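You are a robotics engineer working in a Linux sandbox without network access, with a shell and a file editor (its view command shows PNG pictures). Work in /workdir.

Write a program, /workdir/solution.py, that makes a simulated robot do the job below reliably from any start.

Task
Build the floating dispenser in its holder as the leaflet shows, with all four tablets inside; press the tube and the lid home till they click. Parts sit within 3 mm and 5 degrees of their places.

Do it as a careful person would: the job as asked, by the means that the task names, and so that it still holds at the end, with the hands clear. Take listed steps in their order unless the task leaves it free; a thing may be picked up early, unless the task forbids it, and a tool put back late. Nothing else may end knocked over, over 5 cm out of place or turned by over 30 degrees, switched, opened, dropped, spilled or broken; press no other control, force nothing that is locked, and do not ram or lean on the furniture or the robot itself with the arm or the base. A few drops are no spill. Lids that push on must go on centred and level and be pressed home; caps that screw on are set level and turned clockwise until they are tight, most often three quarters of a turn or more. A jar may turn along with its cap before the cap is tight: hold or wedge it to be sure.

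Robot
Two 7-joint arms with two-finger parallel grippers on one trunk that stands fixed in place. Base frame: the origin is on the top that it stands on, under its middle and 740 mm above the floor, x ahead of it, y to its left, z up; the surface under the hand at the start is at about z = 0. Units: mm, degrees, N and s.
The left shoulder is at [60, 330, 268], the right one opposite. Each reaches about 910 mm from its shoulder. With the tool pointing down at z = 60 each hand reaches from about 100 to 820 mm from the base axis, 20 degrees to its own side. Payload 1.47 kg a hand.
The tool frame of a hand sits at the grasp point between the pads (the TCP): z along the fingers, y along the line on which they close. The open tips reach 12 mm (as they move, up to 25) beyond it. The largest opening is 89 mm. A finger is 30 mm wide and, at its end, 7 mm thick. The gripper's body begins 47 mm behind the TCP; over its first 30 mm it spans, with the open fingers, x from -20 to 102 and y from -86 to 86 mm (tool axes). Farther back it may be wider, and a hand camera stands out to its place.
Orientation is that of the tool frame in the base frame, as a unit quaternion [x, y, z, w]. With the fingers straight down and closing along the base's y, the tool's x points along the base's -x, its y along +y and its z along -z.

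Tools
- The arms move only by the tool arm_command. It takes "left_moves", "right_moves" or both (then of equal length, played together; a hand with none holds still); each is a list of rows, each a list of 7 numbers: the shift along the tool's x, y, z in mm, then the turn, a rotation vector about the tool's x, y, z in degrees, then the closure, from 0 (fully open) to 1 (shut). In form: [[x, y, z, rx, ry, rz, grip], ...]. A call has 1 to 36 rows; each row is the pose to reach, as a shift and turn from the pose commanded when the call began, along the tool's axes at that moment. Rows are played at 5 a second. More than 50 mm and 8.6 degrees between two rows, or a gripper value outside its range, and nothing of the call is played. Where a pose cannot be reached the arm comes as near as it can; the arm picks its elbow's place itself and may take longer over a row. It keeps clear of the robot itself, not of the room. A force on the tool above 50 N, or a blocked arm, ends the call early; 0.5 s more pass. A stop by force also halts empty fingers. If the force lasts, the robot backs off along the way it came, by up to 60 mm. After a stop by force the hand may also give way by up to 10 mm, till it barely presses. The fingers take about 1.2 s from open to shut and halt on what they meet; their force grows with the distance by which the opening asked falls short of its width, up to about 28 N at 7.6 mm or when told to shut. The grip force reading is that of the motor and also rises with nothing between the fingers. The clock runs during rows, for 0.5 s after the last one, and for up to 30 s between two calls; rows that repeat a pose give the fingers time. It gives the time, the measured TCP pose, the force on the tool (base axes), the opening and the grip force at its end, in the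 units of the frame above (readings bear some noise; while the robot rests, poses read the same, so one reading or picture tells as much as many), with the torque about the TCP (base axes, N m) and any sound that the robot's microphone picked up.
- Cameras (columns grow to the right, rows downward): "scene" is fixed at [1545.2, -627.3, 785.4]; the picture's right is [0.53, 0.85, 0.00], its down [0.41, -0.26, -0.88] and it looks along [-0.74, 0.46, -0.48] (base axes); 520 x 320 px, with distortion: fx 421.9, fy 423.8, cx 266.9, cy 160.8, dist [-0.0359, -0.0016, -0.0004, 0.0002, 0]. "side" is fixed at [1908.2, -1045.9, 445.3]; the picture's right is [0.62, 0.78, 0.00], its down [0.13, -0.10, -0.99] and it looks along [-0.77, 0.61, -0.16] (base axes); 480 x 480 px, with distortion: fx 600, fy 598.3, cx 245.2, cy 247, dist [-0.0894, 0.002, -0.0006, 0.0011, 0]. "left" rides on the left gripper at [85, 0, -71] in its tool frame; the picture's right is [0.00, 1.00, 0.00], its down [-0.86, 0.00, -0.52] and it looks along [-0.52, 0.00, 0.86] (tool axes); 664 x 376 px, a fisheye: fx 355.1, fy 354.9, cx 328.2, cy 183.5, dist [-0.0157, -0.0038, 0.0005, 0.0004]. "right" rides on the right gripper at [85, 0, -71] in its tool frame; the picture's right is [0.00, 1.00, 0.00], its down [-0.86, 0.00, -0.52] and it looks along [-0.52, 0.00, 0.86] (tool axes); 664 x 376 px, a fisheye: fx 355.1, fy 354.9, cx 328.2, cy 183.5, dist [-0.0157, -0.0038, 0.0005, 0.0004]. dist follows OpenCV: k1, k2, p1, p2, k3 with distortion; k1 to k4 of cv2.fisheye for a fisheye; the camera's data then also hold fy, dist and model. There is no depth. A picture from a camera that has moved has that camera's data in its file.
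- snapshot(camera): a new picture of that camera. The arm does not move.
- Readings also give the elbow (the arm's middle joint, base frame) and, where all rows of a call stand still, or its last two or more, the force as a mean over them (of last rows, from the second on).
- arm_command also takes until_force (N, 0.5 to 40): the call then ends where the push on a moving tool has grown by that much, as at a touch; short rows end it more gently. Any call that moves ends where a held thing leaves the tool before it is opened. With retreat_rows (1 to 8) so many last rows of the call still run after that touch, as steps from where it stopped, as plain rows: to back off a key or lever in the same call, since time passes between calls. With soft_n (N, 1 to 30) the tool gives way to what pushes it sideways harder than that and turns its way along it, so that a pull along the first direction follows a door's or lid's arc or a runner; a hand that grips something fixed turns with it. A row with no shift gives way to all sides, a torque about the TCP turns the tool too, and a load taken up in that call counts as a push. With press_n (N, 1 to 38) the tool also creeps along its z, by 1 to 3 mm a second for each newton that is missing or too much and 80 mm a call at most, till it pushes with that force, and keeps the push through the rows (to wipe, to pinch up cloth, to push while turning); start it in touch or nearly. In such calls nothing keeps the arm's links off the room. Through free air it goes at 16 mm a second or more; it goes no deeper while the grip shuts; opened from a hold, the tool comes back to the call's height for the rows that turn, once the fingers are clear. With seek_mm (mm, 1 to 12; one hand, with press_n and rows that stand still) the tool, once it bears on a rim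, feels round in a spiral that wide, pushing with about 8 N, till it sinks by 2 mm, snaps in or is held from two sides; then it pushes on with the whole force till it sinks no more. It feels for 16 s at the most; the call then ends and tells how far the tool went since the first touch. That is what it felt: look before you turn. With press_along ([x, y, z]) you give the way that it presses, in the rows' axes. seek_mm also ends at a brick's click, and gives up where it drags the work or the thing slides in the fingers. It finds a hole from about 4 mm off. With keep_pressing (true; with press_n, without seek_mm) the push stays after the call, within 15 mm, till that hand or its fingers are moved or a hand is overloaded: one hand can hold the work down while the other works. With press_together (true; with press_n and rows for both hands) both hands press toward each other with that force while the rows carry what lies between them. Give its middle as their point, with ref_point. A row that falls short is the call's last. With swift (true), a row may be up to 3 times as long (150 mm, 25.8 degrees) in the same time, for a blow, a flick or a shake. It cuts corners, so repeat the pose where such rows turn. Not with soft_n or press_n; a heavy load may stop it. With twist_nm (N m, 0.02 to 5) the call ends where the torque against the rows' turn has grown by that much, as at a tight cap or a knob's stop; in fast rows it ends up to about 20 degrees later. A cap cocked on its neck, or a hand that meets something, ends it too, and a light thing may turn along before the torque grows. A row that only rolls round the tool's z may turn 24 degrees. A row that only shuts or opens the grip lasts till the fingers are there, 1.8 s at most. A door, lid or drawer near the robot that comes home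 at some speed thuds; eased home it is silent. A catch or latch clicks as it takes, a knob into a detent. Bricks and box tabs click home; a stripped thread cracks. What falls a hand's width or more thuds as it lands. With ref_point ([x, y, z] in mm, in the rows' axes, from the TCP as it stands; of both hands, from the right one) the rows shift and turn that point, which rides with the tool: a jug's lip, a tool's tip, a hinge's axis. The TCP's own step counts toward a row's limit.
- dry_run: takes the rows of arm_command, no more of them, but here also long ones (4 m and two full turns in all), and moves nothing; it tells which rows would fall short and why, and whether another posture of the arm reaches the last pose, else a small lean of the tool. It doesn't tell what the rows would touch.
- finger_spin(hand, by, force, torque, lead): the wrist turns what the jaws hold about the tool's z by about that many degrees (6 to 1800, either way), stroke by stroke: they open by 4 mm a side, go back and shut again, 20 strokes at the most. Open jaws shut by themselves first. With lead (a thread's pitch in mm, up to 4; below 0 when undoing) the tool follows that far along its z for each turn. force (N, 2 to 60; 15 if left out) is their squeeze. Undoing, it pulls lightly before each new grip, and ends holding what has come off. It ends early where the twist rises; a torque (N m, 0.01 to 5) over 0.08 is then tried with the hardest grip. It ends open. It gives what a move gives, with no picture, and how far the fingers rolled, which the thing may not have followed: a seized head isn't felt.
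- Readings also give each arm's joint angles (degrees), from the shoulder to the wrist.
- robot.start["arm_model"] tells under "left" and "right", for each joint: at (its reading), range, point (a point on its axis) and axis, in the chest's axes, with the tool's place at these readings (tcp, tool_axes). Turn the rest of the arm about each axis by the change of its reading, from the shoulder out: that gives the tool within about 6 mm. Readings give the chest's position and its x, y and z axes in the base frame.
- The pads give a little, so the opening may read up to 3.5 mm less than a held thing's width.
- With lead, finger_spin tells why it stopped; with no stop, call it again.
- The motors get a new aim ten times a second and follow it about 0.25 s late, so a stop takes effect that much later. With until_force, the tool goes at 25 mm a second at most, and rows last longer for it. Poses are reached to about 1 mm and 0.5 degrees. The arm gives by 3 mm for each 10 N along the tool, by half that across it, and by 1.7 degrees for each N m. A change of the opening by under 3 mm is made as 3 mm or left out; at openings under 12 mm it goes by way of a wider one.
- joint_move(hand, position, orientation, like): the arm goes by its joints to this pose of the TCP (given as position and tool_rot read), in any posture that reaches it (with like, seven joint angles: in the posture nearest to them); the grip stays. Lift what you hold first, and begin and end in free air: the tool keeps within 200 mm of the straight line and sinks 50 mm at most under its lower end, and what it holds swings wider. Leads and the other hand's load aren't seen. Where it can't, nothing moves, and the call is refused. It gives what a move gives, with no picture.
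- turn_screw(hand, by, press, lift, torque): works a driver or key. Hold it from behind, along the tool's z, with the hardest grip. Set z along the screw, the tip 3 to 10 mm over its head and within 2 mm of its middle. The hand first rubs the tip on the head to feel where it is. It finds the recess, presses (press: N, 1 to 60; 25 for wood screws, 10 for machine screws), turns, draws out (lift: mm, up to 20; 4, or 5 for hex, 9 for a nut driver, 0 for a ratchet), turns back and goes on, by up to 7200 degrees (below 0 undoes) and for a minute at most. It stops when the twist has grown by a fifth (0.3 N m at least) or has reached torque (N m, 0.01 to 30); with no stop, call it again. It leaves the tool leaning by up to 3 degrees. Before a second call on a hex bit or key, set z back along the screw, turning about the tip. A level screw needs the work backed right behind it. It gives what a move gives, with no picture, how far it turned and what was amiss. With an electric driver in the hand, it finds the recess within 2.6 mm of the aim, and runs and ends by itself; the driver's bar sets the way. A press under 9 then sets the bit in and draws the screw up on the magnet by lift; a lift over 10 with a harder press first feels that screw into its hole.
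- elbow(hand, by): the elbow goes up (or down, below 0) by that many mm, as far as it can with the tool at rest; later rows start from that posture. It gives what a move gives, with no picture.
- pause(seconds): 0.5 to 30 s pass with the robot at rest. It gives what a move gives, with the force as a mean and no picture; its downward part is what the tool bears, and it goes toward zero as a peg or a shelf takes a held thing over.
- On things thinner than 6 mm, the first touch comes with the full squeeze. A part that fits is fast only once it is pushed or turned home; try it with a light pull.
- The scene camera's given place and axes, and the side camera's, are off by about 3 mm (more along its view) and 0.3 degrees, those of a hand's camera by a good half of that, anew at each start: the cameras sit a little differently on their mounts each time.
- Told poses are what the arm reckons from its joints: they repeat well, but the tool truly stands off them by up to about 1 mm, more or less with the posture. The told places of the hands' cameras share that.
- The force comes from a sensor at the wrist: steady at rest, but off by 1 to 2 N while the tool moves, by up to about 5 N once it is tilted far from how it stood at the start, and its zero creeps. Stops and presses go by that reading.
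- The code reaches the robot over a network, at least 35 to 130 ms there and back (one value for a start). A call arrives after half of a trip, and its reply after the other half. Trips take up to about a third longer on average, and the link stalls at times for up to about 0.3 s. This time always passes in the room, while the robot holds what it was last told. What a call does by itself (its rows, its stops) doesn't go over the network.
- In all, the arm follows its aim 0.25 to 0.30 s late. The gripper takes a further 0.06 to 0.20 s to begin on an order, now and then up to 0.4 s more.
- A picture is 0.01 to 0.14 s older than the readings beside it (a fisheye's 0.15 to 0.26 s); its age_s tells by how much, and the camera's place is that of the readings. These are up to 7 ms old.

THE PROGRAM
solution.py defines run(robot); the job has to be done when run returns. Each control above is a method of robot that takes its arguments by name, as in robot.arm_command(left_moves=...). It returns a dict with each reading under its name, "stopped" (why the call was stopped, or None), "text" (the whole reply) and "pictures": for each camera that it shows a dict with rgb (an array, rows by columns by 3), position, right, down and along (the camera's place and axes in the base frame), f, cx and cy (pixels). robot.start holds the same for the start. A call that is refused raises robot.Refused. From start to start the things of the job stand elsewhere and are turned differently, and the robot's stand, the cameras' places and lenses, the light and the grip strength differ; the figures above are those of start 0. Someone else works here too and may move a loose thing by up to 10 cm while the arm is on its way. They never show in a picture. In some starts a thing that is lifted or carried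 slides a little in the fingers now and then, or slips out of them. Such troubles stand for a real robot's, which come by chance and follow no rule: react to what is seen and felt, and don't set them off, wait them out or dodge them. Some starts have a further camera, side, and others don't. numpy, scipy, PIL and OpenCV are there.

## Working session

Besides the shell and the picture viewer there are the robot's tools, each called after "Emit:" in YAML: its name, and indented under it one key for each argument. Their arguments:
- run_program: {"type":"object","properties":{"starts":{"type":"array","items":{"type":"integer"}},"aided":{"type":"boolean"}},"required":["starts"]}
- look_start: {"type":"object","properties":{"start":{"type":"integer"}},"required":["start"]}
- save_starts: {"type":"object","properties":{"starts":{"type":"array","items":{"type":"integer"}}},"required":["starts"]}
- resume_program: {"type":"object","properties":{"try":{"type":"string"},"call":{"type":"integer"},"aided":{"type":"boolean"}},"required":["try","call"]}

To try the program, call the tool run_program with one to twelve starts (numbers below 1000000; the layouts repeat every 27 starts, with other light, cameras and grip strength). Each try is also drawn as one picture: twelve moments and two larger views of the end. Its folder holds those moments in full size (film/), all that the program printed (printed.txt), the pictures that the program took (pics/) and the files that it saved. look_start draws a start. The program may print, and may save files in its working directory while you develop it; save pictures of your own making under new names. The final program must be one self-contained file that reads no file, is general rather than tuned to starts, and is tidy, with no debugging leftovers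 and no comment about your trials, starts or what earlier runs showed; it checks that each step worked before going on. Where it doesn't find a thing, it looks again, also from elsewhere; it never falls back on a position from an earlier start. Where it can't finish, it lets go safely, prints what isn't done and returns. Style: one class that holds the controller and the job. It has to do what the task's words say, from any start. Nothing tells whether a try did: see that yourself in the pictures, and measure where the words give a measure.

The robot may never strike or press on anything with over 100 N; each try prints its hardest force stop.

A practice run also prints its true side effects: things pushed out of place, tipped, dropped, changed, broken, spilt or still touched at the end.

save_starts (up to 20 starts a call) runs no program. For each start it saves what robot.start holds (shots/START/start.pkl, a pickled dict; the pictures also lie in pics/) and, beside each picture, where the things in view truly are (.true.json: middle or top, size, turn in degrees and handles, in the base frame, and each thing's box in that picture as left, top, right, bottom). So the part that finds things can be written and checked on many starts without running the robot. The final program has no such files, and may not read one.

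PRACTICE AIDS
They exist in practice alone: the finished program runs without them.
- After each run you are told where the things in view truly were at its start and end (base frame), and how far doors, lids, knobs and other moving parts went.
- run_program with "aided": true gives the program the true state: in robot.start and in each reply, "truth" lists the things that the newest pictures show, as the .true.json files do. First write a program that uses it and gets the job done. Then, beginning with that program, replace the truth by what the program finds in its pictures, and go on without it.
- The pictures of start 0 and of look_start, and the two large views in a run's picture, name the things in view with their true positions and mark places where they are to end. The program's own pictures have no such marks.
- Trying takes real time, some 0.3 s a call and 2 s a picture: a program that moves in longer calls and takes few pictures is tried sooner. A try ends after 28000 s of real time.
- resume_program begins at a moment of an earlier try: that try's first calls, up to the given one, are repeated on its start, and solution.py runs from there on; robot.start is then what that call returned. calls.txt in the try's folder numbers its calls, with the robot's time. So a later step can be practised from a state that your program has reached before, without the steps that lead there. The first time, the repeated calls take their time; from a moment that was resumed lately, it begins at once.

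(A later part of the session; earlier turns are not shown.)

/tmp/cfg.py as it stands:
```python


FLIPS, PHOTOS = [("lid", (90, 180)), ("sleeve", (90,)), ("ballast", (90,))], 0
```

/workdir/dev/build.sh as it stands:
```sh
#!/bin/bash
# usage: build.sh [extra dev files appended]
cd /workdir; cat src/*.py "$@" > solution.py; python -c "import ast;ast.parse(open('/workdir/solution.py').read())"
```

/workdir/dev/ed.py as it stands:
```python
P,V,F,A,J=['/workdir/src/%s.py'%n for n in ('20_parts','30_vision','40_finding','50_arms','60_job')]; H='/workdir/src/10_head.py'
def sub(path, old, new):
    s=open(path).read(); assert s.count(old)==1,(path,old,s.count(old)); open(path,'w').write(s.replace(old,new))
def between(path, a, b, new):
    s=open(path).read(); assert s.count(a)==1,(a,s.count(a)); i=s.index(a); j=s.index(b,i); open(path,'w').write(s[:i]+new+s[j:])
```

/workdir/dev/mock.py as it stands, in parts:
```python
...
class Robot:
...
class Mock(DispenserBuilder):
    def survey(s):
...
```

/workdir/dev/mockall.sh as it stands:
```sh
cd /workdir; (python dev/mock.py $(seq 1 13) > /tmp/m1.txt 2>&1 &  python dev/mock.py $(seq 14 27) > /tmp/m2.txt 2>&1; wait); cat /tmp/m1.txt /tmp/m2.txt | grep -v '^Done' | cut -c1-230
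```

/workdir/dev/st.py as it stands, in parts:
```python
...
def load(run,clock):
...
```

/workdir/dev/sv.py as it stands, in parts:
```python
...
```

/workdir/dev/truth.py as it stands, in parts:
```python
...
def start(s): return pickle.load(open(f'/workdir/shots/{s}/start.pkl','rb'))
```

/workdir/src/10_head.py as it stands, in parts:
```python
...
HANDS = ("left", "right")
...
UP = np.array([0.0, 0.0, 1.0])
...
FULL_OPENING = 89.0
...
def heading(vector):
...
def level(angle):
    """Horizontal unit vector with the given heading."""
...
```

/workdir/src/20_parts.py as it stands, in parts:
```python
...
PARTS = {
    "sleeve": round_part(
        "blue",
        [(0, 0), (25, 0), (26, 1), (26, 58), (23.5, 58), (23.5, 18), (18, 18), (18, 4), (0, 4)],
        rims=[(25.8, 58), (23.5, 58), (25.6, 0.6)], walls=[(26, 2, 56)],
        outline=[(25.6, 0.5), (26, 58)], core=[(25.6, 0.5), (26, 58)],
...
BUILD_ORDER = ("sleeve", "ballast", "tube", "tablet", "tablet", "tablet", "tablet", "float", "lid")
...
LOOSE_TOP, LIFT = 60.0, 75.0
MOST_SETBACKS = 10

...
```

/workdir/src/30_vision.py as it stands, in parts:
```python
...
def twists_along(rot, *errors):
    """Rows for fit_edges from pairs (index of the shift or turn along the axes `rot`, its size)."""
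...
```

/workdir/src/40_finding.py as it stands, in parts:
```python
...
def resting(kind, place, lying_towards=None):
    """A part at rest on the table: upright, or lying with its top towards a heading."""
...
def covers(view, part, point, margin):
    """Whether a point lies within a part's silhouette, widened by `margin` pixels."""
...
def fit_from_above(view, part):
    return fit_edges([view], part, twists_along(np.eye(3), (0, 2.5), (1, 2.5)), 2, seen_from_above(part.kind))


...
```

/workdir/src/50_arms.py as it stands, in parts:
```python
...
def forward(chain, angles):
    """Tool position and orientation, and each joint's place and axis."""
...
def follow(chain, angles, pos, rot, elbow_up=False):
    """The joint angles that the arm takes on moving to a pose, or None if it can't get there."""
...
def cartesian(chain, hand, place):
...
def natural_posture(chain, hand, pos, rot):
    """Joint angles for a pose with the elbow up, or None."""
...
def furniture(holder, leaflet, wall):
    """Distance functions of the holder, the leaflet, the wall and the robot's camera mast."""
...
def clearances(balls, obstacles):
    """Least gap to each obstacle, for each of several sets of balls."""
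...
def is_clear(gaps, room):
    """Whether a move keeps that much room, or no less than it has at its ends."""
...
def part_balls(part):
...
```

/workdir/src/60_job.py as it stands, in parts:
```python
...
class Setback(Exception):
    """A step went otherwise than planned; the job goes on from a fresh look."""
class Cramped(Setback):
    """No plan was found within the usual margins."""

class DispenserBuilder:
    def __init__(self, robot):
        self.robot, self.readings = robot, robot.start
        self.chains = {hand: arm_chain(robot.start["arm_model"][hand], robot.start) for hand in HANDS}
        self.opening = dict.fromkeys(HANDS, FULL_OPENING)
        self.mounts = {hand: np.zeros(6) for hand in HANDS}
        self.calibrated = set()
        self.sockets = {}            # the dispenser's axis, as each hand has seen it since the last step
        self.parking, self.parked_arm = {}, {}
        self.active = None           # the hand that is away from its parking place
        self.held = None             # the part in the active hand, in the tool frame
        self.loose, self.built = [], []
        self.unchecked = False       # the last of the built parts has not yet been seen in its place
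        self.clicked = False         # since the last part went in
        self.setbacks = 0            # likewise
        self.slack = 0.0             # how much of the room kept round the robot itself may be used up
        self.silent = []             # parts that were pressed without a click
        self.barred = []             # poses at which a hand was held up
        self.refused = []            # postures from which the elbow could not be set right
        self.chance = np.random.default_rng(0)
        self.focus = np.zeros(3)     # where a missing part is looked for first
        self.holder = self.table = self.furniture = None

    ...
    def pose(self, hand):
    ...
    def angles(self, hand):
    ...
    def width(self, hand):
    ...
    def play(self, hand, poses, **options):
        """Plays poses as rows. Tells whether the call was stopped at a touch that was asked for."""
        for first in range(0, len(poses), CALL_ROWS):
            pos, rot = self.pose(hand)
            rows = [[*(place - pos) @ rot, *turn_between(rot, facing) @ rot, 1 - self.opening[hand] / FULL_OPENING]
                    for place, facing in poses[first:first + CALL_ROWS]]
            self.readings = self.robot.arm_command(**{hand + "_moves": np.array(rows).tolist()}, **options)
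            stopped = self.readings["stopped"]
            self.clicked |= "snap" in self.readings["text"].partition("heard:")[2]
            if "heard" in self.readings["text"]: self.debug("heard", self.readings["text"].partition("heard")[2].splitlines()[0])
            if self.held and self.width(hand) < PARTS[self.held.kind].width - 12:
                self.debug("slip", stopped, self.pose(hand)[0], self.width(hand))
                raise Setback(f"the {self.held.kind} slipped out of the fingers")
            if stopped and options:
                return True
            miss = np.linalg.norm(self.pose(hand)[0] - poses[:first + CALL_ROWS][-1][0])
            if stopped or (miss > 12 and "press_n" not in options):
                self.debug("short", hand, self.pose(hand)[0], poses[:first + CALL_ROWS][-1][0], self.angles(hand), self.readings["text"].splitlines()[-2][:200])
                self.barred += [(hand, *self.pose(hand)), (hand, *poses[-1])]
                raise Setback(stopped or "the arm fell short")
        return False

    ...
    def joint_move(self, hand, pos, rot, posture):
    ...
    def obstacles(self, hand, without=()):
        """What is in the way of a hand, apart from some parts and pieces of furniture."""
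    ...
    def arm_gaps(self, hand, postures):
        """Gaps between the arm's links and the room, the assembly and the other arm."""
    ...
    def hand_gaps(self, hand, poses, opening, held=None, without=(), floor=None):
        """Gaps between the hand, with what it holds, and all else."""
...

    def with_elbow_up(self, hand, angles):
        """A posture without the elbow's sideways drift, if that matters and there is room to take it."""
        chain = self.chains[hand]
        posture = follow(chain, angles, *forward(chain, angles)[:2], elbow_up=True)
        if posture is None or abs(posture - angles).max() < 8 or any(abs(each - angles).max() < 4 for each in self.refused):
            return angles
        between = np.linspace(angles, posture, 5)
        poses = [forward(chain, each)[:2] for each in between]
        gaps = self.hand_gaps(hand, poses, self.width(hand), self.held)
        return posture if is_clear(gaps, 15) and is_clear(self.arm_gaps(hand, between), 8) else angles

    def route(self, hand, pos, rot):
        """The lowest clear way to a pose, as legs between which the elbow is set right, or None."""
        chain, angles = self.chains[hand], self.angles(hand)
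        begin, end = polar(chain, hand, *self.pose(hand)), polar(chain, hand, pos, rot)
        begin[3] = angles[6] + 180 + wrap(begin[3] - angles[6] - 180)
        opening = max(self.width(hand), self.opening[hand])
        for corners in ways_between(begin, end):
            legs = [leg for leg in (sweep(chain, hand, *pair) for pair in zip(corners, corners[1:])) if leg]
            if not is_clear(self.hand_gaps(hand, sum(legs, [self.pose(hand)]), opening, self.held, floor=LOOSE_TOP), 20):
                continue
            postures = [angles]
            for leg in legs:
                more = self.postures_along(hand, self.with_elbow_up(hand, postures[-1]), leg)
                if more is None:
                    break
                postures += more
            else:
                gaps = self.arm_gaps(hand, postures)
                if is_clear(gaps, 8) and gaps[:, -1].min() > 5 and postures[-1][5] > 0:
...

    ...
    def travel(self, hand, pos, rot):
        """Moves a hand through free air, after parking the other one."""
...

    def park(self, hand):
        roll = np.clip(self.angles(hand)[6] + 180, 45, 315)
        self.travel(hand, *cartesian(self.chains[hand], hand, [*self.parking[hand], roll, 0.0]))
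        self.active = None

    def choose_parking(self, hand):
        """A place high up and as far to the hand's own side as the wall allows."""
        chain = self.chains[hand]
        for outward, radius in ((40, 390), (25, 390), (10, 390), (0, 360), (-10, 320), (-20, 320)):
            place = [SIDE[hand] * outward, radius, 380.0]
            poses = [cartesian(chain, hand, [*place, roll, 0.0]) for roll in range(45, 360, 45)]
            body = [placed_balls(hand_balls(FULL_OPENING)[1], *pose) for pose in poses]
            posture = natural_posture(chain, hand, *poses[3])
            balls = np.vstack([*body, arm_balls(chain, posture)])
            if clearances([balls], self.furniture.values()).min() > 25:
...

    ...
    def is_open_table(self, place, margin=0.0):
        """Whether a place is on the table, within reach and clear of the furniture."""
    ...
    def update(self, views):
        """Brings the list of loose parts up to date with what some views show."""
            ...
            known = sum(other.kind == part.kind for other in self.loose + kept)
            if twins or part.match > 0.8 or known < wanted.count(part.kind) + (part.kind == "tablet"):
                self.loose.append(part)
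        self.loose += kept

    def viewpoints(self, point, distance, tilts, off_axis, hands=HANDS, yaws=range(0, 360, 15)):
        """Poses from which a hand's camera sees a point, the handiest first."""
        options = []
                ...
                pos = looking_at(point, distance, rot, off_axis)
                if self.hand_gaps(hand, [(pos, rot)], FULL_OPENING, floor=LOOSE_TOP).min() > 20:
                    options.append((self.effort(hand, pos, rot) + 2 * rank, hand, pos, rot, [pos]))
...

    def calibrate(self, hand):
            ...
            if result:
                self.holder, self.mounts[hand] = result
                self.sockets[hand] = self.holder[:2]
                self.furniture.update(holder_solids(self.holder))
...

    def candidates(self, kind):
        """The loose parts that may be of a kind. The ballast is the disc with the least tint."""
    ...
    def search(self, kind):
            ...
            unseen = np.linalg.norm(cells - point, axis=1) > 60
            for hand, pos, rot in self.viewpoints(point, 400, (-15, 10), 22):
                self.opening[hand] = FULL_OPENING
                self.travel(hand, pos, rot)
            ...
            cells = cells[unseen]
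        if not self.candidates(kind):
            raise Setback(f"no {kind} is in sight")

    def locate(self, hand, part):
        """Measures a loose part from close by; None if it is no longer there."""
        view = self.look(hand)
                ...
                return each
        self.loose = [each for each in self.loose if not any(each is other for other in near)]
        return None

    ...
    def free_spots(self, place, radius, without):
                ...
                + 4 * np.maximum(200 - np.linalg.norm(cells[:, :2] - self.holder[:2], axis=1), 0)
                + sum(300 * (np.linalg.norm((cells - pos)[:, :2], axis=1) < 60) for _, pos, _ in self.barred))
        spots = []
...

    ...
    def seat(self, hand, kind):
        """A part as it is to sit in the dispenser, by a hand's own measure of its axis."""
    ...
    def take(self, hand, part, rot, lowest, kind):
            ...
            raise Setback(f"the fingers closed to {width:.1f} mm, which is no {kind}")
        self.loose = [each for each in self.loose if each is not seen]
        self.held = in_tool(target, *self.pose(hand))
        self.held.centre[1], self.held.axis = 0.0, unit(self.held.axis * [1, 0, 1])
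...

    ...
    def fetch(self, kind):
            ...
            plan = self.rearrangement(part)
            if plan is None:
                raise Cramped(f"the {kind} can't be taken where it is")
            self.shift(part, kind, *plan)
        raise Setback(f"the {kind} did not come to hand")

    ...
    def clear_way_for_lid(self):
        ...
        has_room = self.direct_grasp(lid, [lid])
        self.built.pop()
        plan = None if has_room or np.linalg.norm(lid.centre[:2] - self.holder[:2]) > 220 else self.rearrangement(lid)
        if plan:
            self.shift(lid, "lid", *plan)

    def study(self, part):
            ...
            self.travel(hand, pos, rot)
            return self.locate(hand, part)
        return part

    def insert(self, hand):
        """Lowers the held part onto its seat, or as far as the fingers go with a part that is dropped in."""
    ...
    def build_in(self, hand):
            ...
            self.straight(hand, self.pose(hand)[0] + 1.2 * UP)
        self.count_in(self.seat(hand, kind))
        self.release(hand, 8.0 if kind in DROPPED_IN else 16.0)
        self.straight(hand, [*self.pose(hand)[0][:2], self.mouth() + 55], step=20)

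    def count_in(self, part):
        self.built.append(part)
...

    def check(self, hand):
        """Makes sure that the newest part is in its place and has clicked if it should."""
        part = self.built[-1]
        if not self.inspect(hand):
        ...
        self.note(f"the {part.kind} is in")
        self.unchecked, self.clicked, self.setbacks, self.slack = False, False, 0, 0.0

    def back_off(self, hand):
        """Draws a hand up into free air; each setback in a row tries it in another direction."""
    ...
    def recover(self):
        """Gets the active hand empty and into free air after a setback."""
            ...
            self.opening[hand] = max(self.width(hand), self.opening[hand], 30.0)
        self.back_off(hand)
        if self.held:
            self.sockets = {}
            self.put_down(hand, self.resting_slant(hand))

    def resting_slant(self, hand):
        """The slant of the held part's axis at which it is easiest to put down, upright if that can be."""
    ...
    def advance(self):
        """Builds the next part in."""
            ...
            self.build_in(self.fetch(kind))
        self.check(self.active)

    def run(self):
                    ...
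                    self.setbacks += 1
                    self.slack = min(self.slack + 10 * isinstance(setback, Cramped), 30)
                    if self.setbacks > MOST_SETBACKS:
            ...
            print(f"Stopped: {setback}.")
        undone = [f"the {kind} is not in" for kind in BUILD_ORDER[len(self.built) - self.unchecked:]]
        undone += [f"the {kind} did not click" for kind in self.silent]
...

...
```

```bash
cd /workdir && cat > /tmp/e6.py <<'EOF'
exec(open('/workdir/dev/ed.py').read())
sub(J,'''                self.holder, self.mounts[hand] = result
''','''                self.holder, self.mounts[hand] = result[0], self.mounts[hand] + result[1]
''')
sub(F,'twists_along(np.eye(3), (0, 2.5), (1, 2.5)), 2, seen_from_above','twists_along(np.eye(3), (0, 2.5), (1, 2.5), (2, 0.7)), 2, seen_from_above')
sub(J,'''class DispenserBuilder:''','''class HeldUp(Setback):
    """The arm did not follow its rows, though it met nothing."""


class DispenserBuilder:''')
sub(J,'''                raise Setback(stopped or "the arm fell short")''','''                raise Setback(stopped) if stopped else HeldUp("the arm fell short")''')
between(J,'''    def with_elbow_up(''','''    def route(''','''    def can_swing(self, hand, first, last):
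        """Whether there is room to go from one posture to another by the joints."""
        between = np.linspace(first, last, 7)
        gaps = self.hand_gaps(hand, [forward(self.chains[hand], each)[:2] for each in between], self.width(hand), self.held)
        return is_clear(gaps, 15) and is_clear(self.arm_gaps(hand, between), 8)

    def with_elbow_up(self, hand, angles):
        """A posture without the elbow's sideways drift, if that matters and there is room to take it."""
        chain = self.chains[hand]
        posture = follow(chain, angles, *forward(chain, angles)[:2], elbow_up=True)
        if posture is None or abs(posture - angles).max() < 8 or any(abs(each - angles).max() < 4 for each in self.refused):
            return angles
        return posture if self.can_swing(hand, angles, posture) else angles

''')
between(J,'''    def park(self''','''    def choose_parking(''','''    def park(self, hand):
        """Takes a hand to its parking place, by its joints if there is no other way."""
        chain, roll = self.chains[hand], np.clip(self.angles(hand)[6] + 180, 45, 315)
        pos, rot = cartesian(chain, hand, [*self.parking[hand], roll, 0.0])
        try:
            self.travel(hand, pos, rot)
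        except (Cramped, HeldUp):
            posture = natural_posture(chain, hand, pos, rot)
            if not self.can_swing(hand, self.angles(hand), posture):
                raise
            self.joint_move(hand, pos, rot, posture)
        self.active = hand if self.held else None

''')
sub(J,'''            if twins or part.match > 0.8 or known < wanted.count(part.kind) + (part.kind == "tablet"):
''','''            is_piece = part.kind == "tablet" and any(
                covers(part.view, old, part.centre, 2) for old in kept if old.kind in ("tube", "float"))
            if twins or not is_piece and (part.match > 0.8 or known < wanted.count(part.kind) + (part.kind == "tablet")):
''')
sub(J,'''            for hand, pos, rot in self.viewpoints(point, 400, (-15, 10), 22):
''','''            for hand, pos, rot in self.viewpoints(point, 400, (-15, 10), 22, nearest=170):
''')
sub(J,'''hands=HANDS, yaws=range(0, 360, 15)):
        """Poses from which a hand's camera sees a point, the handiest first."""''','''hands=HANDS, yaws=range(0, 360, 15), nearest=0):
        """Poses at least `nearest` ahead of the trunk from which a hand's camera sees a point, the handiest first."""''')
sub(J,'''                if self.hand_gaps(hand, [(pos, rot)], FULL_OPENING, floor=LOOSE_TOP).min() > 20:''','''                if pos[0] > nearest and self.hand_gaps(hand, [(pos, rot)], FULL_OPENING, floor=LOOSE_TOP).min() > 20:''')
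sub(J,'''        if not self.candidates(kind):
            raise Setback(f"no {kind} is in sight")
''','''        if not self.candidates(kind):
            if kind == BUILD_ORDER[len(self.built)] and self.active:
                self.count_in(self.seat(self.active, kind))
            raise Setback(f"no {kind} is on the table")
''')
sub(J,'''            return self.locate(hand, part)
        return part
''','''            return self.locate(hand, part)
        self.forget(part)
        return None
''')
sub(J,'''        self.loose = [each for each in self.loose if not any(each is other for other in near)]
''','''        self.forget(*near)
''')
sub(J,'''        self.loose = [each for each in self.loose if each is not seen]
''','''        self.forget(seen)
''')
sub(J,'''    def viewpoints(''','''    def forget(self, *parts):
        self.loose = [each for each in self.loose if not any(each is part for part in parts)]

    def viewpoints(''')
sub(J,'''            if plan is None:
                raise Cramped(f"the {kind} can't be taken where it is")''','''            if plan is None:
                self.forget(*[part] * (self.slack == MOST_SLACK))
                raise Cramped(f"the {kind} can't be taken where it is")''')
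sub(J,'isinstance(setback, Cramped), 30)','isinstance(setback, Cramped), MOST_SLACK)')
sub(P,'MOST_SETBACKS = 10','MOST_SETBACKS, MOST_SLACK = 12, 30.0')
sub(J,'axis=1) < 60) for _, pos, _ in self.barred))','axis=1) < 110) for _, pos, _ in self.barred))')
sub(J,'''        self.back_off(hand)
        if self.held:
            self.sockets = {}
''','''        self.back_off(hand)
        if self.setbacks % 3 == 2 and not self.unchecked:
            self.park(hand)
        if self.held:
            self.sockets = {}
''')
EOF
python /tmp/e6.py; cat > dev/resume.py <<'EOF'


def run(robot):
    import pickle
    S = pickle.load(open(STATE, "rb"))
    robot.start.setdefault("arm_model", None)
    b = DispenserBuilder.__new__(DispenserBuilder)
    vars(b).update(S)
    b.robot, b.readings, b.pics = robot, robot.start, -1
    b.furniture = furniture(b.holder, *S["debug_room"])
    b.survey = lambda: None
    b.setbacks, b.slack = 2, 0.0
    if globals().get("ONLY_PARK"):
        try:
            b.recover()
            print("parked", b.pose("left")[0], b.angles("left"), b.pose("right")[0], b.angles("right"))
        except Exception as e:
            print("failed", repr(e), b.angles("left"), b.angles("right"))
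        return
    b.run()
EOF
printf '\n\nSTATE, ONLY_PARK = "/workdir/runs/025_start120/state1588.pkl", True\n' > /tmp/cfg.py; bash dev/build.sh /tmp/cfg.py dev/resume.py; ls runs/025_start120/*.pkl | tr '\n' ' '
```

```text
runs/025_start120/state1025.pkl runs/025_start120/state1029.pkl runs/025_start120/state1032.pkl runs/025_start120/state1119.pkl runs/025_start120/state1278.pkl runs/025_start120/state1485.pkl runs/025_start120/state1586.pkl runs/025_start120/state1588.pkl runs/025_start120/state1590.pkl runs/025_start120/state1592.pkl runs/025_start120/state1594.pkl runs/025_start120/state1595.pkl runs/025_start120/state1597.pkl runs/025_start120/state1599.pkl runs/025_start120/state248.pkl runs/025_start120/state492.pkl runs/025_start120/state788.pkl runs/025_start120/state991.pkl 
```

Emit:
resume_program:
  try: "runs/025_start120"
  call: 873

```text
start 120: the program ran to its end; ended at 1601 s after 6 calls; force stops 0; side effects: none; picture: runs/026_start120/film.png
truly, at the start (base frame, mm): flow sleeve middle [342.0, 45.0, 29.0], turned -164.0 degrees; ballast weight middle [234.0, -69.0, 7.0], turned 133.0 degrees; biofilm tablet middle [322.0, -257.0, 8.0], turned 59.0 degrees; biofilm tablet middle [398.0, -269.0, 8.0], turned 3.0 degrees; biofilm tablet middle [447.0, -11.0, 8.0], turned -130.0 degrees; biofilm tablet middle [458.0, -97.0, 8.0], turned 164.0 degrees; float middle [263.0, 242.0, 19.0], turned 0.0 degrees; tablet tube middle [502.0, 120.0, 27.0], turned 179.0 degrees; dispenser lid middle [157.0, -130.0, 9.0], turned -132.0 degrees; leaflet middle [600.0, -334.0, 133.0], turned -91.0 degrees
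truly, at the end (base frame, mm): flow sleeve middle [329.0, -150.0, 41.0], turned 119.0 degrees; ballast weight middle [224.0, 101.0, 17.0], turned 10.0 degrees; biofilm tablet middle [322.0, -257.0, 8.0], turned 59.0 degrees; biofilm tablet middle [398.0, -269.0, 8.0], turned 3.0 degrees; biofilm tablet middle [447.0, -11.0, 8.0], turned -130.0 degrees; biofilm tablet middle [458.0, -97.0, 8.0], turned 164.0 degrees; float middle [263.0, 242.0, 19.0], turned 0.0 degrees; tablet tube middle [502.0, 120.0, 27.0], turned 179.0 degrees; dispenser lid middle [378.0, -426.0, 9.0], turned 24.0 degrees
parked [358.6 581.7 380.6] [-38.2 -16.   -1.4 108.4  -0.6  87.7 -74.2] [ 358.4 -581.   379.7] [ -36.9  -16.1   -2.6  108.5   -0.7   87.8 -124.3]
```

```bash
cd /workdir && cat > /tmp/e7.py <<'EOF'
exec(open('/workdir/dev/ed.py').read())
sub(J,'''        self.unchecked = False       # the last of the built parts has not yet been seen in its place''','''        self.unchecked = None        # the hand that has yet to see the last of the built parts in its place''')
between(J,'''    def count_in(''','''        part = self.built[-1]''','''    def count_in(self, hand):
        """Takes the next part to be in the dispenser, until that hand has checked it."""
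        self.built.append(self.seat(hand, BUILD_ORDER[len(self.built)]))
        self.sockets, self.unchecked = {}, hand

    def check(self, hand):
        """Makes sure that the newest part is in its place and has clicked if it should."""
''')
sub(J,'''            self.built.pop()
            self.unchecked = False
''','''            self.built.pop()
            self.unchecked = None
''')
sub(J,'self.unchecked, self.clicked, self.setbacks, self.slack = False, False, 0, 0.0','self.unchecked, self.clicked, self.setbacks, self.slack = None, False, 0, 0.0')
sub(J,'''        self.count_in(self.seat(hand, kind))
        self.release''','''        self.count_in(hand)
        self.release''')
sub(J,'''                self.count_in(self.seat(hand, kind))
        if self.held is None''','''                self.count_in(hand)
        if self.held is None''')
sub(J,'''                self.count_in(self.seat(self.active, kind))''','''                self.count_in(self.active)''')
sub(J,'self.check(self.active)','self.check(self.unchecked)')
sub(J,'len(self.built) - self.unchecked:','len(self.built) - bool(self.unchecked):')
sub(J,'if self.setbacks % 3 == 2 and not self.unchecked:','if self.setbacks % 3 == 2:')
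EOF
python /tmp/e7.py; bash dev/build.sh; cat > dev/mock4.py <<'EOF'
# the next part has fallen somewhere, in any attitude; can the planner build it in?
__name__='x'; exec(open('/workdir/dev/mock.py').read())
def case(seed,dry=False):
    rng=np.random.default_rng(seed); n=seed%27 or 27; r=Robot(n); m=Mock(r); m.n=n; m.tr=[]; m.survey(); m.calibrated=set(HANDS); m.sockets={h:m.holder[:2] for h in HANDS}
    idx=rng.choice([0,0,2,2,2,2,4,8]); kind=BUILD_ORDER[idx]
    for k in BUILD_ORDER[:idx]:
        c=m.candidates(k); p=c[rng.integers(len(c))]; m.forget(p); m.built.append(m.seat('left',k))
    c=m.candidates(kind); p=c[rng.integers(len(c))]
    if kind=='tablet': m.loose=[x for x in m.loose if x is p or x.kind!='tablet']
    inv=rng.random()<{'sleeve':.25,'tube':.1,'tablet':0,'lid':.8}[kind]
    for _ in range(200):
        s=rng.random(); q=resting(p.kind,p.centre*(1-s)+s*np.array([*m.holder[:2],0])+rng.uniform(0,150)*level(rng.uniform(0,360)),None if inv else rng.uniform(0,360))
        if inv: q.axis=-UP
        if m.is_open_table(q.centre,5) and clearances([part_balls(q)],m.obstacles('left',[p])+m.obstacles('right',[p])).min()>3 and all(np.linalg.norm((q.centre-o.centre)[:2])>PARTS[o.kind].radius+PARTS[q.kind].radius+10 for o in m.loose if o is not p) and np.linalg.norm(q.centre[:2]-m.holder[:2])>80: break
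    p.centre,p.axis=q.centre,q.axis; S=[c.points[0] for c in m.chains.values()]
    desc=f'{seed} L{n} {kind} {p.centre[:2].round()} '+('inv' if inv else f'h{heading(p.axis):.0f}')+f' r{[round(np.hypot(*(p.centre-s)[:2])) for s in S]} d{np.linalg.norm(p.centre[:2]-m.holder[:2]):.0f} gap{clearances([part_balls(q)],m.obstacles("left",[p])).min():.0f}'
    if dry: return m,p
    m.note=lambda t:None; why=[]
    for attempt in range(7):
        try: m.advance(); break
        except Setback as e: why.append(str(e)[-22:]); m.setbacks+=1; m.slack=min(m.slack+10*isinstance(e,Cramped),30)
        except AssertionError: why.append('LOST'); break
    else: why.append('LOST')
    if why: print(desc,*m.tr,len(why),why[-2:],flush=True)
if 'run' in sys.argv:
    for seed in range(int(sys.argv[2]),int(sys.argv[3])): case(seed)
EOF
nproc; (timeout 550 python dev/mock4.py run 0 60 > /tmp/a1.txt 2>&1 & timeout 550 python dev/mock4.py run 60 120 > /tmp/a2.txt 2>&1; wait); cat /tmp/a1.txt /tmp/a2.txt | cut -c1-200
```

```text
2
13 L13 lid [ 184. -109.] h-139 r[456, 254] d115 gap19 lidL lidL-60 lidL 1 ['om to put the lid down']
29 L2 lid [183. -23.] inv r[374, 331] d96 gap8 5 ['t be taken where it is', 'LOST']
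37 L10 sleeve [109. -50.] h-133 r[383, 284] d194 gap32 5 ['t be taken where it is', 'LOST']
39 L12 lid [ 231. -220.] inv r[576, 203] d117 gap13 lidL+7 lidL-56 lidL-65 lidL 3 ['t be taken where it is', 't be taken where it is']
59 L5 tablet [504.  53.] h2 r[523, 586] d95 gap8 5 ['t be taken where it is', 'LOST']
 FAIL left None [-84. 444. 169.  54.   0.] [ 40. 390. 380.  54.   0.] [  84.   -1.    0.  128.    0.   53. -126.] [ -40.  -16.   -0.  109.    0.   88. -126.] ['travel', 'park']
74 L20 sleeve [829. 100.] h-80 r[803, 881] d405 gap116 5 ['t be taken where it is', 'LOST']
   UNREACH right [406.46 313.81  25.39] [  6.64 112.93  92.58  71.16 -46.68  43.25 -75.36]
   UNREACH right [406.46 313.81  25.39] [  6.64 112.93  92.58  71.16 -46.68  43.25 -75.36]
   UNREACH right [406.46 313.81  25.39] [  6.64 112.93  92.58  71.16 -46.68  43.25 -75.36]
   UNREACH right [406.46 313.81  25.39] [  6.64 112.93  92.58  71.16 -46.68  43.25 -75.36]
   UNREACH right [406.46 313.81  25.39] [  6.64 112.93  92.58  71.16 -46.68  43.25 -75.36]
```

```bash
cd /workdir && bash dev/build.sh && bash dev/mockall.sh | awk '{print $1,$4,$9,$10,$11,$12,$13,$14,$15,$16,$17,$18,$19,$20,$21,$22}' | cut -c1-120 | grep -i "setback\|Not\|Stop\|FAIL\|UNRE\|Trace\|Err" ; wc -l /tmp/m1.txt /tmp/m2.txt
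```

```text
  28 /tmp/m1.txt
  28 /tmp/m2.txt
  56 total
```

Emit:
run_program:
  starts: [135,136,137,138,139,140,141,142,143,144,145,146]

```text
start 135: the program ran to its end; ended at 564 s after 342 calls; force stops 0; side effects: none; picture: runs/027_start135/film.png
truly, at the start (base frame, mm): flow sleeve middle [680.0, -201.0, 29.0], turned -107.0 degrees; ballast weight middle [333.0, -98.0, 7.0], turned -118.0 degrees; biofilm tablet middle [618.0, 93.0, 8.0], turned 31.0 degrees; biofilm tablet middle [737.0, -1.0, 8.0], turned -122.0 degrees; biofilm tablet middle [437.0, -14.0, 8.0], turned 80.0 degrees; biofilm tablet middle [673.0, 22.0, 8.0], turned -109.0 degrees; float middle [327.0, 191.0, 19.0], turned 103.0 degrees; tablet tube middle [497.0, -150.0, 27.0], turned -79.0 degrees; dispenser lid middle [686.0, -118.0, 9.0], turned -25.0 degrees; leaflet middle [797.0, 259.0, 133.0], turned -3.0 degrees
truly, at the end (base frame, mm): flow sleeve middle [599.0, -20.0, 41.0], turned -87.0 degrees; ballast weight middle [600.0, -20.0, 23.0], turned -131.0 degrees; biofilm tablet middle [600.0, -20.0, 42.0], turned -25.0 degrees; biofilm tablet middle [600.0, -19.0, 74.0], turned -128.0 degrees; biofilm tablet middle [600.0, -21.0, 58.0], turned 85.0 degrees; biofilm tablet middle [673.0, 22.0, 8.0], turned -109.0 degrees; float middle [327.0, 191.0, 19.0], turned 103.0 degrees; tablet tube middle [599.0, -20.0, 93.0], turned -85.0 degrees; dispenser lid middle [686.0, -118.0, 9.0], turned -25.0 degrees
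 178.3 s  setback: the fingers closed to 0.0 mm, which is no tablet
 181.4 s  setback: the tablet is not where or as it was seen
 205.1 s  setback: the tablet slipped out of the fingers
 263.1 s  setback: the tablet can't be taken where it is
 268.6 s  setback: the tablet can't be taken where it is
 281.0 s  setback: the tablet can't be taken where it is
 285.9 s  setback: the tablet can't be taken where it is
 382.2 s  setback: the tablet can't be taken where it is
 385.5 s  setback: the tablet can't be taken where it is
 397.9 s  setback: the tablet can't be taken where it is
 402.4 s  setback: the tablet can't be taken where it is
 412.0 s  setback: the tablet can't be taken where it is
 430.8 s  setback: the tablet can't be taken where it is
 441.9 s  setback: the tablet can't be taken where it is
 454.9 s  setback: the tablet can't be taken where it is
 496.1 s  setback: the tablet can't be taken where it is
 512.9 s  setback: the tablet can't be taken where it is
 521.5 s  setback: the tablet can't be taken where it is
 539.9 s  setback: the tablet can't be taken where it is
 556.5 s  setback: the tablet can't be taken where it is
Stopped: the tablet can't be taken where it is.
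Not done: the tablet is not in; the float is not in; the lid is not in.

start 136: the program ran to its end; ended at 459 s after 294 calls; force stops 0; side effects: none; picture: runs/027_start136/film.png
truly, at the start (base frame, mm): flow sleeve middle [218.0, 137.0, 29.0], turned 70.0 degrees; ballast weight middle [161.0, -51.0, 7.0], turned -75.0 degrees; biofilm tablet middle [395.0, 154.0, 8.0], turned 99.0 degrees; biofilm tablet middle [257.0, -175.0, 8.0], turned 176.0 degrees; biofilm tablet middle [200.0, -272.0, 8.0], turned -127.0 degrees; biofilm tablet middle [400.0, 57.0, 8.0], turned -58.0 degrees; float middle [521.0, 242.0, 19.0], turned 170.0 degrees; tablet tube middle [435.0, -187.0, 27.0], turned -89.0 degrees; dispenser lid middle [230.0, 19.0, 9.0], turned -20.0 degrees; leaflet middle [654.0, -173.0, 133.0], turned -91.0 degrees
truly, at the end (base frame, mm): flow sleeve middle [331.0, -50.0, 41.0], turned 43.0 degrees; ballast weight middle [332.0, -50.0, 23.0], turned -71.0 degrees; biofilm tablet middle [330.0, -48.0, 42.0], turned 81.0 degrees; biofilm tablet middle [330.0, -50.0, 74.0], turned -166.0 degrees; biofilm tablet middle [330.0, -50.0, 90.0], turned -151.0 degrees; biofilm tablet middle [331.0, -51.0, 58.0], turned -71.0 degrees; float middle [331.0, -50.0, 123.0], turned 130.0 degrees; tablet tube middle [331.0, -50.0, 93.0], turned -167.0 degrees; dispenser lid middle [331.0, -50.0, 151.0], turned -25.0 degrees
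Done: the dispenser is built.

start 137: the program ran to its end; ended at 528 s after 331 calls; force stops 0; side effects: none; picture: runs/027_start137/film.png
truly, at the start (base frame, mm): flow sleeve middle [281.0, 92.0, 29.0], turned 24.0 degrees; ballast weight middle [387.0, 57.0, 7.0], turned -48.0 degrees; biofilm tablet middle [195.0, 202.0, 8.0], turned 41.0 degrees; biofilm tablet middle [226.0, -207.0, 8.0], turned -84.0 degrees; biofilm tablet middle [187.0, -103.0, 8.0], turned -178.0 degrees; biofilm tablet middle [454.0, 52.0, 8.0], turned -21.0 degrees; float middle [456.0, 321.0, 19.0], turned -153.0 degrees; tablet tube middle [367.0, -111.0, 27.0], turned 53.0 degrees; dispenser lid middle [124.0, -17.0, 9.0], turned -87.0 degrees; leaflet middle [622.0, -65.0, 133.0], turned -94.0 degrees
truly, at the end (base frame, mm): flow sleeve middle [281.0, -50.0, 41.0], turned 15.0 degrees; ballast weight middle [281.0, -49.0, 23.0], turned -39.0 degrees; biofilm tablet middle [282.0, -50.0, 74.0], turned 63.0 degrees; biofilm tablet middle [280.0, -50.0, 90.0], turned -68.0 degrees; biofilm tablet middle [282.0, -50.0, 58.0], turned -166.0 degrees; biofilm tablet middle [280.0, -50.0, 42.0], turned -43.0 degrees; float middle [282.0, -50.0, 123.0], turned 151.0 degrees; tablet tube middle [281.0, -50.0, 93.0], turned 64.0 degrees; dispenser lid middle [281.0, -50.0, 151.0], turned -82.0 degrees
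  73.6 s  setback: the sleeve is not where or as it was seen
 288.5 s  setback: the tablet slipped out of the fingers
Done: the dispenser is built.

start 138: the program ran to its end; ended at 444 s after 289 calls; force stops 0; side effects: none; picture: runs/027_start138/film.png
truly, at the start (base frame, mm): flow sleeve middle [472.0, 224.0, 29.0], turned 35.0 degrees; ballast weight middle [285.0, 162.0, 7.0], turned 87.0 degrees; biofilm tablet middle [364.0, -235.0, 8.0], turned 130.0 degrees; biofilm tablet middle [415.0, -86.0, 8.0], turned 86.0 degrees; biofilm tablet middle [220.0, 84.0, 8.0], turned 19.0 degrees; biofilm tablet middle [482.0, 58.0, 8.0], turned 33.0 degrees; float middle [324.0, 354.0, 19.0], turned -8.0 degrees; tablet tube middle [123.0, 121.0, 27.0], turned -93.0 degrees; dispenser lid middle [125.0, -90.0, 9.0], turned -142.0 degrees; leaflet middle [645.0, -134.0, 133.0], turned -90.0 degrees
truly, at the end (base frame, mm): flow sleeve middle [330.0, 49.0, 41.0], turned 32.0 degrees; ballast weight middle [330.0, 50.0, 23.0], turned 105.0 degrees; biofilm tablet middle [330.0, 49.0, 74.0], turned 152.0 degrees; biofilm tablet middle [329.0, 50.0, 58.0], turned 131.0 degrees; biofilm tablet middle [330.0, 49.0, 90.0], turned 4.0 degrees; biofilm tablet middle [331.0, 50.0, 42.0], turned 59.0 degrees; float middle [330.0, 49.0, 123.0], turned -64.0 degrees; tablet tube middle [330.0, 49.0, 93.0], turned 125.0 degrees; dispenser lid middle [330.0, 49.0, 151.0], turned -107.0 degrees
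  93.0 s  setback: the fingers closed to 0.0 mm, which is no ballast
  95.6 s  setback: the ballast is not where or as it was seen
 140.3 s  setback: the tube can't be taken where it is
Done: the dispenser is built.

start 139: the program ran to its end; ended at 556 s after 354 calls; force stops 0; side effects: none; picture: runs/027_start139/film.png
truly, at the start (base frame, mm): flow sleeve middle [168.0, 232.0, 29.0], turned 113.0 degrees; ballast weight middle [214.0, 305.0, 7.0], turned 165.0 degrees; biofilm tablet middle [422.0, 45.0, 8.0], turned 175.0 degrees; biofilm tablet middle [358.0, -103.0, 8.0], turned -154.0 degrees; biofilm tablet middle [166.0, 76.0, 8.0], turned -173.0 degrees; biofilm tablet middle [182.0, -82.0, 8.0], turned 146.0 degrees; float middle [499.0, 363.0, 19.0], turned 169.0 degrees; tablet tube middle [328.0, 270.0, 27.0], turned 166.0 degrees; dispenser lid middle [303.0, 164.0, 9.0], turned 63.0 degrees; leaflet middle [636.0, 25.0, 133.0], turned -94.0 degrees
truly, at the end (base frame, mm): flow sleeve middle [280.0, 49.0, 41.0], turned 88.0 degrees; ballast weight middle [281.0, 50.0, 23.0], turned 162.0 degrees; biofilm tablet middle [280.0, 48.0, 58.0], turned 164.0 degrees; biofilm tablet middle [281.0, 50.0, 42.0], turned -152.0 degrees; biofilm tablet middle [280.0, 48.0, 90.0], turned 159.0 degrees; biofilm tablet middle [280.0, 49.0, 74.0], turned 157.0 degrees; float middle [279.0, 49.0, 123.0], turned 109.0 degrees; tablet tube middle [280.0, 49.0, 93.0], turned 68.0 degrees; dispenser lid middle [280.0, 49.0, 151.0], turned 57.0 degrees
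 337.0 s  setback: the fingers closed to 0.0 mm, which is no tablet
 340.0 s  setback: the tablet is not where or as it was seen
 490.5 s  setback: the lid slipped out of the fingers
 501.5 s  setback: the lid is not seen in its place
Done: the dispenser is built.

start 140: the program ran to its end; ended at 397 s after 278 calls; force stops 0; side effects: none; picture: runs/027_start140/film.png
truly, at the start (base frame, mm): flow sleeve middle [600.0, -149.0, 29.0], turned 51.0 degrees; ballast weight middle [446.0, 150.0, 7.0], turned -81.0 degrees; biofilm tablet middle [366.0, 99.0, 8.0], turned -66.0 degrees; biofilm tablet middle [277.0, -45.0, 8.0], turned -143.0 degrees; biofilm tablet middle [425.0, -24.0, 8.0], turned -21.0 degrees; biofilm tablet middle [452.0, 65.0, 8.0], turned -99.0 degrees; float middle [664.0, 155.0, 19.0], turned 148.0 degrees; tablet tube middle [780.0, -164.0, 27.0], turned 11.0 degrees; dispenser lid middle [447.0, -164.0, 9.0], turned -77.0 degrees; leaflet middle [415.0, -384.0, 133.0], turned -174.0 degrees
truly, at the end (base frame, mm): flow sleeve middle [550.0, -30.0, 41.0], turned 65.0 degrees; ballast weight middle [550.0, -31.0, 23.0], turned -108.0 degrees; biofilm tablet middle [550.0, -30.0, 74.0], turned -95.0 degrees; biofilm tablet middle [549.0, -29.0, 90.0], turned -169.0 degrees; biofilm tablet middle [549.0, -30.0, 42.0], turned -36.0 degrees; biofilm tablet middle [550.0, -32.0, 58.0], turned -107.0 degrees; float middle [550.0, -30.0, 123.0], turned 121.0 degrees; tablet tube middle [550.0, -30.0, 93.0], turned 176.0 degrees; dispenser lid middle [550.0, -30.0, 151.0], turned -57.0 degrees; leaflet middle [415.0, -384.0, 133.0], turned -174.0 degrees
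 329.3 s  setback: the float slipped out of the fingers
Done: the dispenser is built.

start 141: the program ran to its end; ended at 427 s after 298 calls; force stops 0; side effects: none; picture: runs/027_start141/film.png
truly, at the start (base frame, mm): flow sleeve middle [227.0, 17.0, 29.0], turned -103.0 degrees; ballast weight middle [240.0, -61.0, 7.0], turned -126.0 degrees; biofilm tablet middle [416.0, 26.0, 8.0], turned 72.0 degrees; biofilm tablet middle [111.0, -422.0, 8.0], turned 119.0 degrees; biofilm tablet middle [451.0, -89.0, 8.0], turned -77.0 degrees; biofilm tablet middle [389.0, -304.0, 8.0], turned 124.0 degrees; float middle [370.0, 225.0, 19.0], turned -4.0 degrees; tablet tube middle [192.0, 171.0, 27.0], turned -142.0 degrees; dispenser lid middle [190.0, -171.0, 9.0], turned -125.0 degrees; leaflet middle [662.0, -338.0, 133.0], turned -78.0 degrees
truly, at the end (base frame, mm): flow sleeve middle [330.0, -151.0, 41.0], turned -137.0 degrees; ballast weight middle [330.0, -152.0, 23.0], turned -148.0 degrees; biofilm tablet middle [329.0, -150.0, 58.0], turned 61.0 degrees; biofilm tablet middle [329.0, -151.0, 90.0], turned -137.0 degrees; biofilm tablet middle [330.0, -150.0, 42.0], turned -70.0 degrees; biofilm tablet middle [331.0, -151.0, 74.0], turned 159.0 degrees; float middle [330.0, -150.0, 123.0], turned -24.0 degrees; tablet tube middle [330.0, -151.0, 93.0], turned -136.0 degrees; dispenser lid middle [330.0, -151.0, 151.0], turned -125.0 degrees
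Done: the dispenser is built.

start 142: the program ran to its end; ended at 421 s after 281 calls; force stops 0; side effects: none; picture: runs/027_start142/film.png
truly, at the start (base frame, mm): flow sleeve middle [478.0, 115.0, 29.0], turned 83.0 degrees; ballast weight middle [286.0, -80.0, 7.0], turned -10.0 degrees; biofilm tablet middle [738.0, -78.0, 8.0], turned 157.0 degrees; biofilm tablet middle [364.0, -22.0, 8.0], turned 163.0 degrees; biofilm tablet middle [400.0, -200.0, 8.0], turned 113.0 degrees; biofilm tablet middle [673.0, 33.0, 8.0], turned 80.0 degrees; float middle [268.0, 158.0, 19.0], turned 56.0 degrees; tablet tube middle [595.0, -194.0, 27.0], turned 150.0 degrees; dispenser lid middle [623.0, 113.0, 9.0], turned 33.0 degrees; leaflet middle [592.0, 342.0, 133.0], turned 1.0 degrees
truly, at the end (base frame, mm): flow sleeve middle [500.0, -20.0, 41.0], turned 75.0 degrees; ballast weight middle [500.0, -21.0, 23.0], turned -39.0 degrees; biofilm tablet middle [501.0, -21.0, 90.0], turned -173.0 degrees; biofilm tablet middle [501.0, -21.0, 42.0], turned 167.0 degrees; biofilm tablet middle [499.0, -19.0, 58.0], turned 126.0 degrees; biofilm tablet middle [501.0, -20.0, 74.0], turned 66.0 degrees; float middle [501.0, -19.0, 123.0], turned 26.0 degrees; tablet tube middle [500.0, -20.0, 93.0], turned -170.0 degrees; dispenser lid middle [500.0, -20.0, 151.0], turned 13.0 degrees; leaflet middle [592.0, 342.0, 133.0], turned 1.0 degrees
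  61.5 s  setback: the sleeve is not where or as it was seen
Done: the dispenser is built.

start 143: the program ran to its end; ended at 1076 s after 626 calls; force stops 0; side effects: none; picture: runs/027_start143/film.png
truly, at the start (base frame, mm): flow sleeve middle [278.0, 209.0, 29.0], turned -65.0 degrees; ballast weight middle [206.0, 128.0, 7.0], turned 165.0 degrees; biofilm tablet middle [196.0, 207.0, 8.0], turned 28.0 degrees; biofilm tablet middle [467.0, -17.0, 8.0], turned -26.0 degrees; biofilm tablet middle [443.0, 49.0, 8.0], turned -128.0 degrees; biofilm tablet middle [381.0, -183.0, 8.0], turned 157.0 degrees; float middle [231.0, 374.0, 19.0], turned 173.0 degrees; tablet tube middle [170.0, -56.0, 27.0], turned -146.0 degrees; dispenser lid middle [370.0, 203.0, 9.0], turned 17.0 degrees; leaflet middle [639.0, 16.0, 133.0], turned -87.0 degrees
truly, at the end (base frame, mm): flow sleeve middle [330.0, 49.0, 41.0], turned -72.0 degrees; ballast weight middle [329.0, 48.0, 33.0], turned 110.0 degrees; biofilm tablet middle [196.0, 207.0, 8.0], turned 28.0 degrees; biofilm tablet middle [467.0, -17.0, 8.0], turned -26.0 degrees; biofilm tablet middle [443.0, 49.0, 8.0], turned -128.0 degrees; biofilm tablet middle [381.0, -183.0, 8.0], turned 157.0 degrees; float middle [231.0, 374.0, 19.0], turned 173.0 degrees; tablet tube middle [170.0, -56.0, 27.0], turned -146.0 degrees; dispenser lid middle [370.0, 203.0, 9.0], turned 17.0 degrees
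 116.9 s  setback: the ballast is not seen in its place
 239.5 s  setback: no ballast is on the table
 259.9 s  setback: the ballast is not seen in its place
 385.1 s  setback: no ballast is on the table
 407.4 s  setback: the ballast is not seen in its place
 535.0 s  setback: no ballast is on the table
 552.8 s  setback: the ballast is not seen in its place
 751.3 s  setback: no ballast is on the table
 774.4 s  setback: the ballast is not seen in its place
 889.0 s  setback: no ballast is on the table
 909.1 s  setback: the ballast is not seen in its place
1050.6 s  setback: no ballast is on the table
1067.1 s  setback: the ballast is not seen in its place
Stopped: the ballast is not seen in its place.
Not done: the ballast is not in; the tube is not in; the tablet is not in; the tablet is not in; the tablet is not in; the tablet is not in; the float is not in; the lid is not in.

start 144: the program ran to its end; ended at 498 s after 321 calls; force stops 0; side effects: none; picture: runs/027_start144/film.png
truly, at the start (base frame, mm): flow sleeve middle [369.0, -199.0, 29.0], turned -37.0 degrees; ballast weight middle [340.0, -95.0, 7.0], turned -149.0 degrees; biofilm tablet middle [742.0, 109.0, 8.0], turned -9.0 degrees; biofilm tablet middle [630.0, -158.0, 8.0], turned 165.0 degrees; biofilm tablet middle [417.0, 99.0, 8.0], turned -155.0 degrees; biofilm tablet middle [810.0, -227.0, 8.0], turned -118.0 degrees; float middle [256.0, 159.0, 19.0], turned 156.0 degrees; tablet tube middle [619.0, 119.0, 27.0], turned 152.0 degrees; dispenser lid middle [780.0, 16.0, 9.0], turned 106.0 degrees; leaflet middle [591.0, 341.0, 133.0], turned 0.0 degrees
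truly, at the end (base frame, mm): flow sleeve middle [601.0, -20.0, 41.0], turned -25.0 degrees; ballast weight middle [601.0, -20.0, 23.0], turned -158.0 degrees; biofilm tablet middle [600.0, -20.0, 74.0], turned -108.0 degrees; biofilm tablet middle [602.0, -19.0, 58.0], turned -178.0 degrees; biofilm tablet middle [601.0, -21.0, 42.0], turned -156.0 degrees; biofilm tablet middle [601.0, -19.0, 90.0], turned -76.0 degrees; float middle [601.0, -21.0, 123.0], turned 121.0 degrees; tablet tube middle [601.0, -20.0, 93.0], turned -134.0 degrees; dispenser lid middle [601.0, -20.0, 151.0], turned 111.0 degrees; leaflet middle [591.0, 341.0, 133.0], turned 0.0 degrees
 137.3 s  setback: no clear way for the arm
Done: the dispenser is built.

start 145: the program ran to its end; ended at 569 s after 352 calls; force stops 0; side effects: none; picture: runs/027_start145/film.png
truly, at the start (base frame, mm): flow sleeve middle [147.0, -41.0, 29.0], turned -59.0 degrees; ballast weight middle [103.0, 84.0, 7.0], turned -117.0 degrees; biofilm tablet middle [217.0, -488.0, 8.0], turned -78.0 degrees; biofilm tablet middle [401.0, -103.0, 8.0], turned -48.0 degrees; biofilm tablet middle [390.0, -265.0, 8.0], turned -108.0 degrees; biofilm tablet middle [147.0, -153.0, 8.0], turned 71.0 degrees; float middle [277.0, 211.0, 19.0], turned -28.0 degrees; tablet tube middle [273.0, 23.0, 27.0], turned 25.0 degrees; dispenser lid middle [226.0, -325.0, 9.0], turned -50.0 degrees; leaflet middle [578.0, -346.0, 133.0], turned -88.0 degrees
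truly, at the end (base frame, mm): flow sleeve middle [280.0, -150.0, 41.0], turned -43.0 degrees; ballast weight middle [281.0, -150.0, 23.0], turned -161.0 degrees; biofilm tablet middle [281.0, -149.0, 90.0], turned 8.0 degrees; biofilm tablet middle [280.0, -151.0, 58.0], turned -73.0 degrees; biofilm tablet middle [281.0, -150.0, 42.0], turned -121.0 degrees; biofilm tablet middle [280.0, -151.0, 74.0], turned 53.0 degrees; float middle [281.0, -149.0, 123.0], turned -63.0 degrees; tablet tube middle [280.0, -150.0, 93.0], turned 16.0 degrees; dispenser lid middle [280.0, -150.0, 151.0], turned -4.0 degrees; leaflet middle [578.0, -346.0, 133.0], turned -88.0 degrees
 236.1 s  setback: the fingers closed to 0.0 mm, which is no tablet
 239.5 s  setback: the tablet is not where or as it was seen
 268.4 s  setback: the tablet slipped out of the fingers
 278.5 s  setback: the tablet is not seen in its place
Done: the dispenser is built.

start 146: the program ran to its end; ended at 448 s after 297 calls; force stops 0; side effects: none; picture: runs/027_start146/film.png
truly, at the start (base frame, mm): flow sleeve middle [269.0, 147.0, 29.0], turned 4.0 degrees; ballast weight middle [243.0, -16.0, 7.0], turned 89.0 degrees; biofilm tablet middle [313.0, 2.0, 8.0], turned -101.0 degrees; biofilm tablet middle [254.0, -294.0, 8.0], turned -118.0 degrees; biofilm tablet middle [487.0, -242.0, 8.0], turned -64.0 degrees; biofilm tablet middle [415.0, -209.0, 8.0], turned -161.0 degrees; float middle [493.0, 188.0, 19.0], turned -3.0 degrees; tablet tube middle [453.0, -56.0, 27.0], turned -86.0 degrees; dispenser lid middle [172.0, -186.0, 9.0], turned -8.0 degrees; leaflet middle [635.0, -191.0, 133.0], turned -91.0 degrees
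truly, at the end (base frame, mm): flow sleeve middle [330.0, -100.0, 41.0], turned -20.0 degrees; ballast weight middle [330.0, -101.0, 23.0], turned 62.0 degrees; biofilm tablet middle [331.0, -101.0, 74.0], turned -104.0 degrees; biofilm tablet middle [331.0, -100.0, 90.0], turned -95.0 degrees; biofilm tablet middle [330.0, -99.0, 58.0], turned -27.0 degrees; biofilm tablet middle [330.0, -102.0, 42.0], turned -142.0 degrees; float middle [330.0, -99.0, 123.0], turned -8.0 degrees; tablet tube middle [330.0, -100.0, 93.0], turned -75.0 degrees; dispenser lid middle [330.0, -100.0, 151.0], turned -29.0 degrees
 336.0 s  setback: the fingers closed to 0.0 mm, which is no lid
 339.4 s  setback: the lid is not where or as it was seen
Done: the dispenser is built.
```

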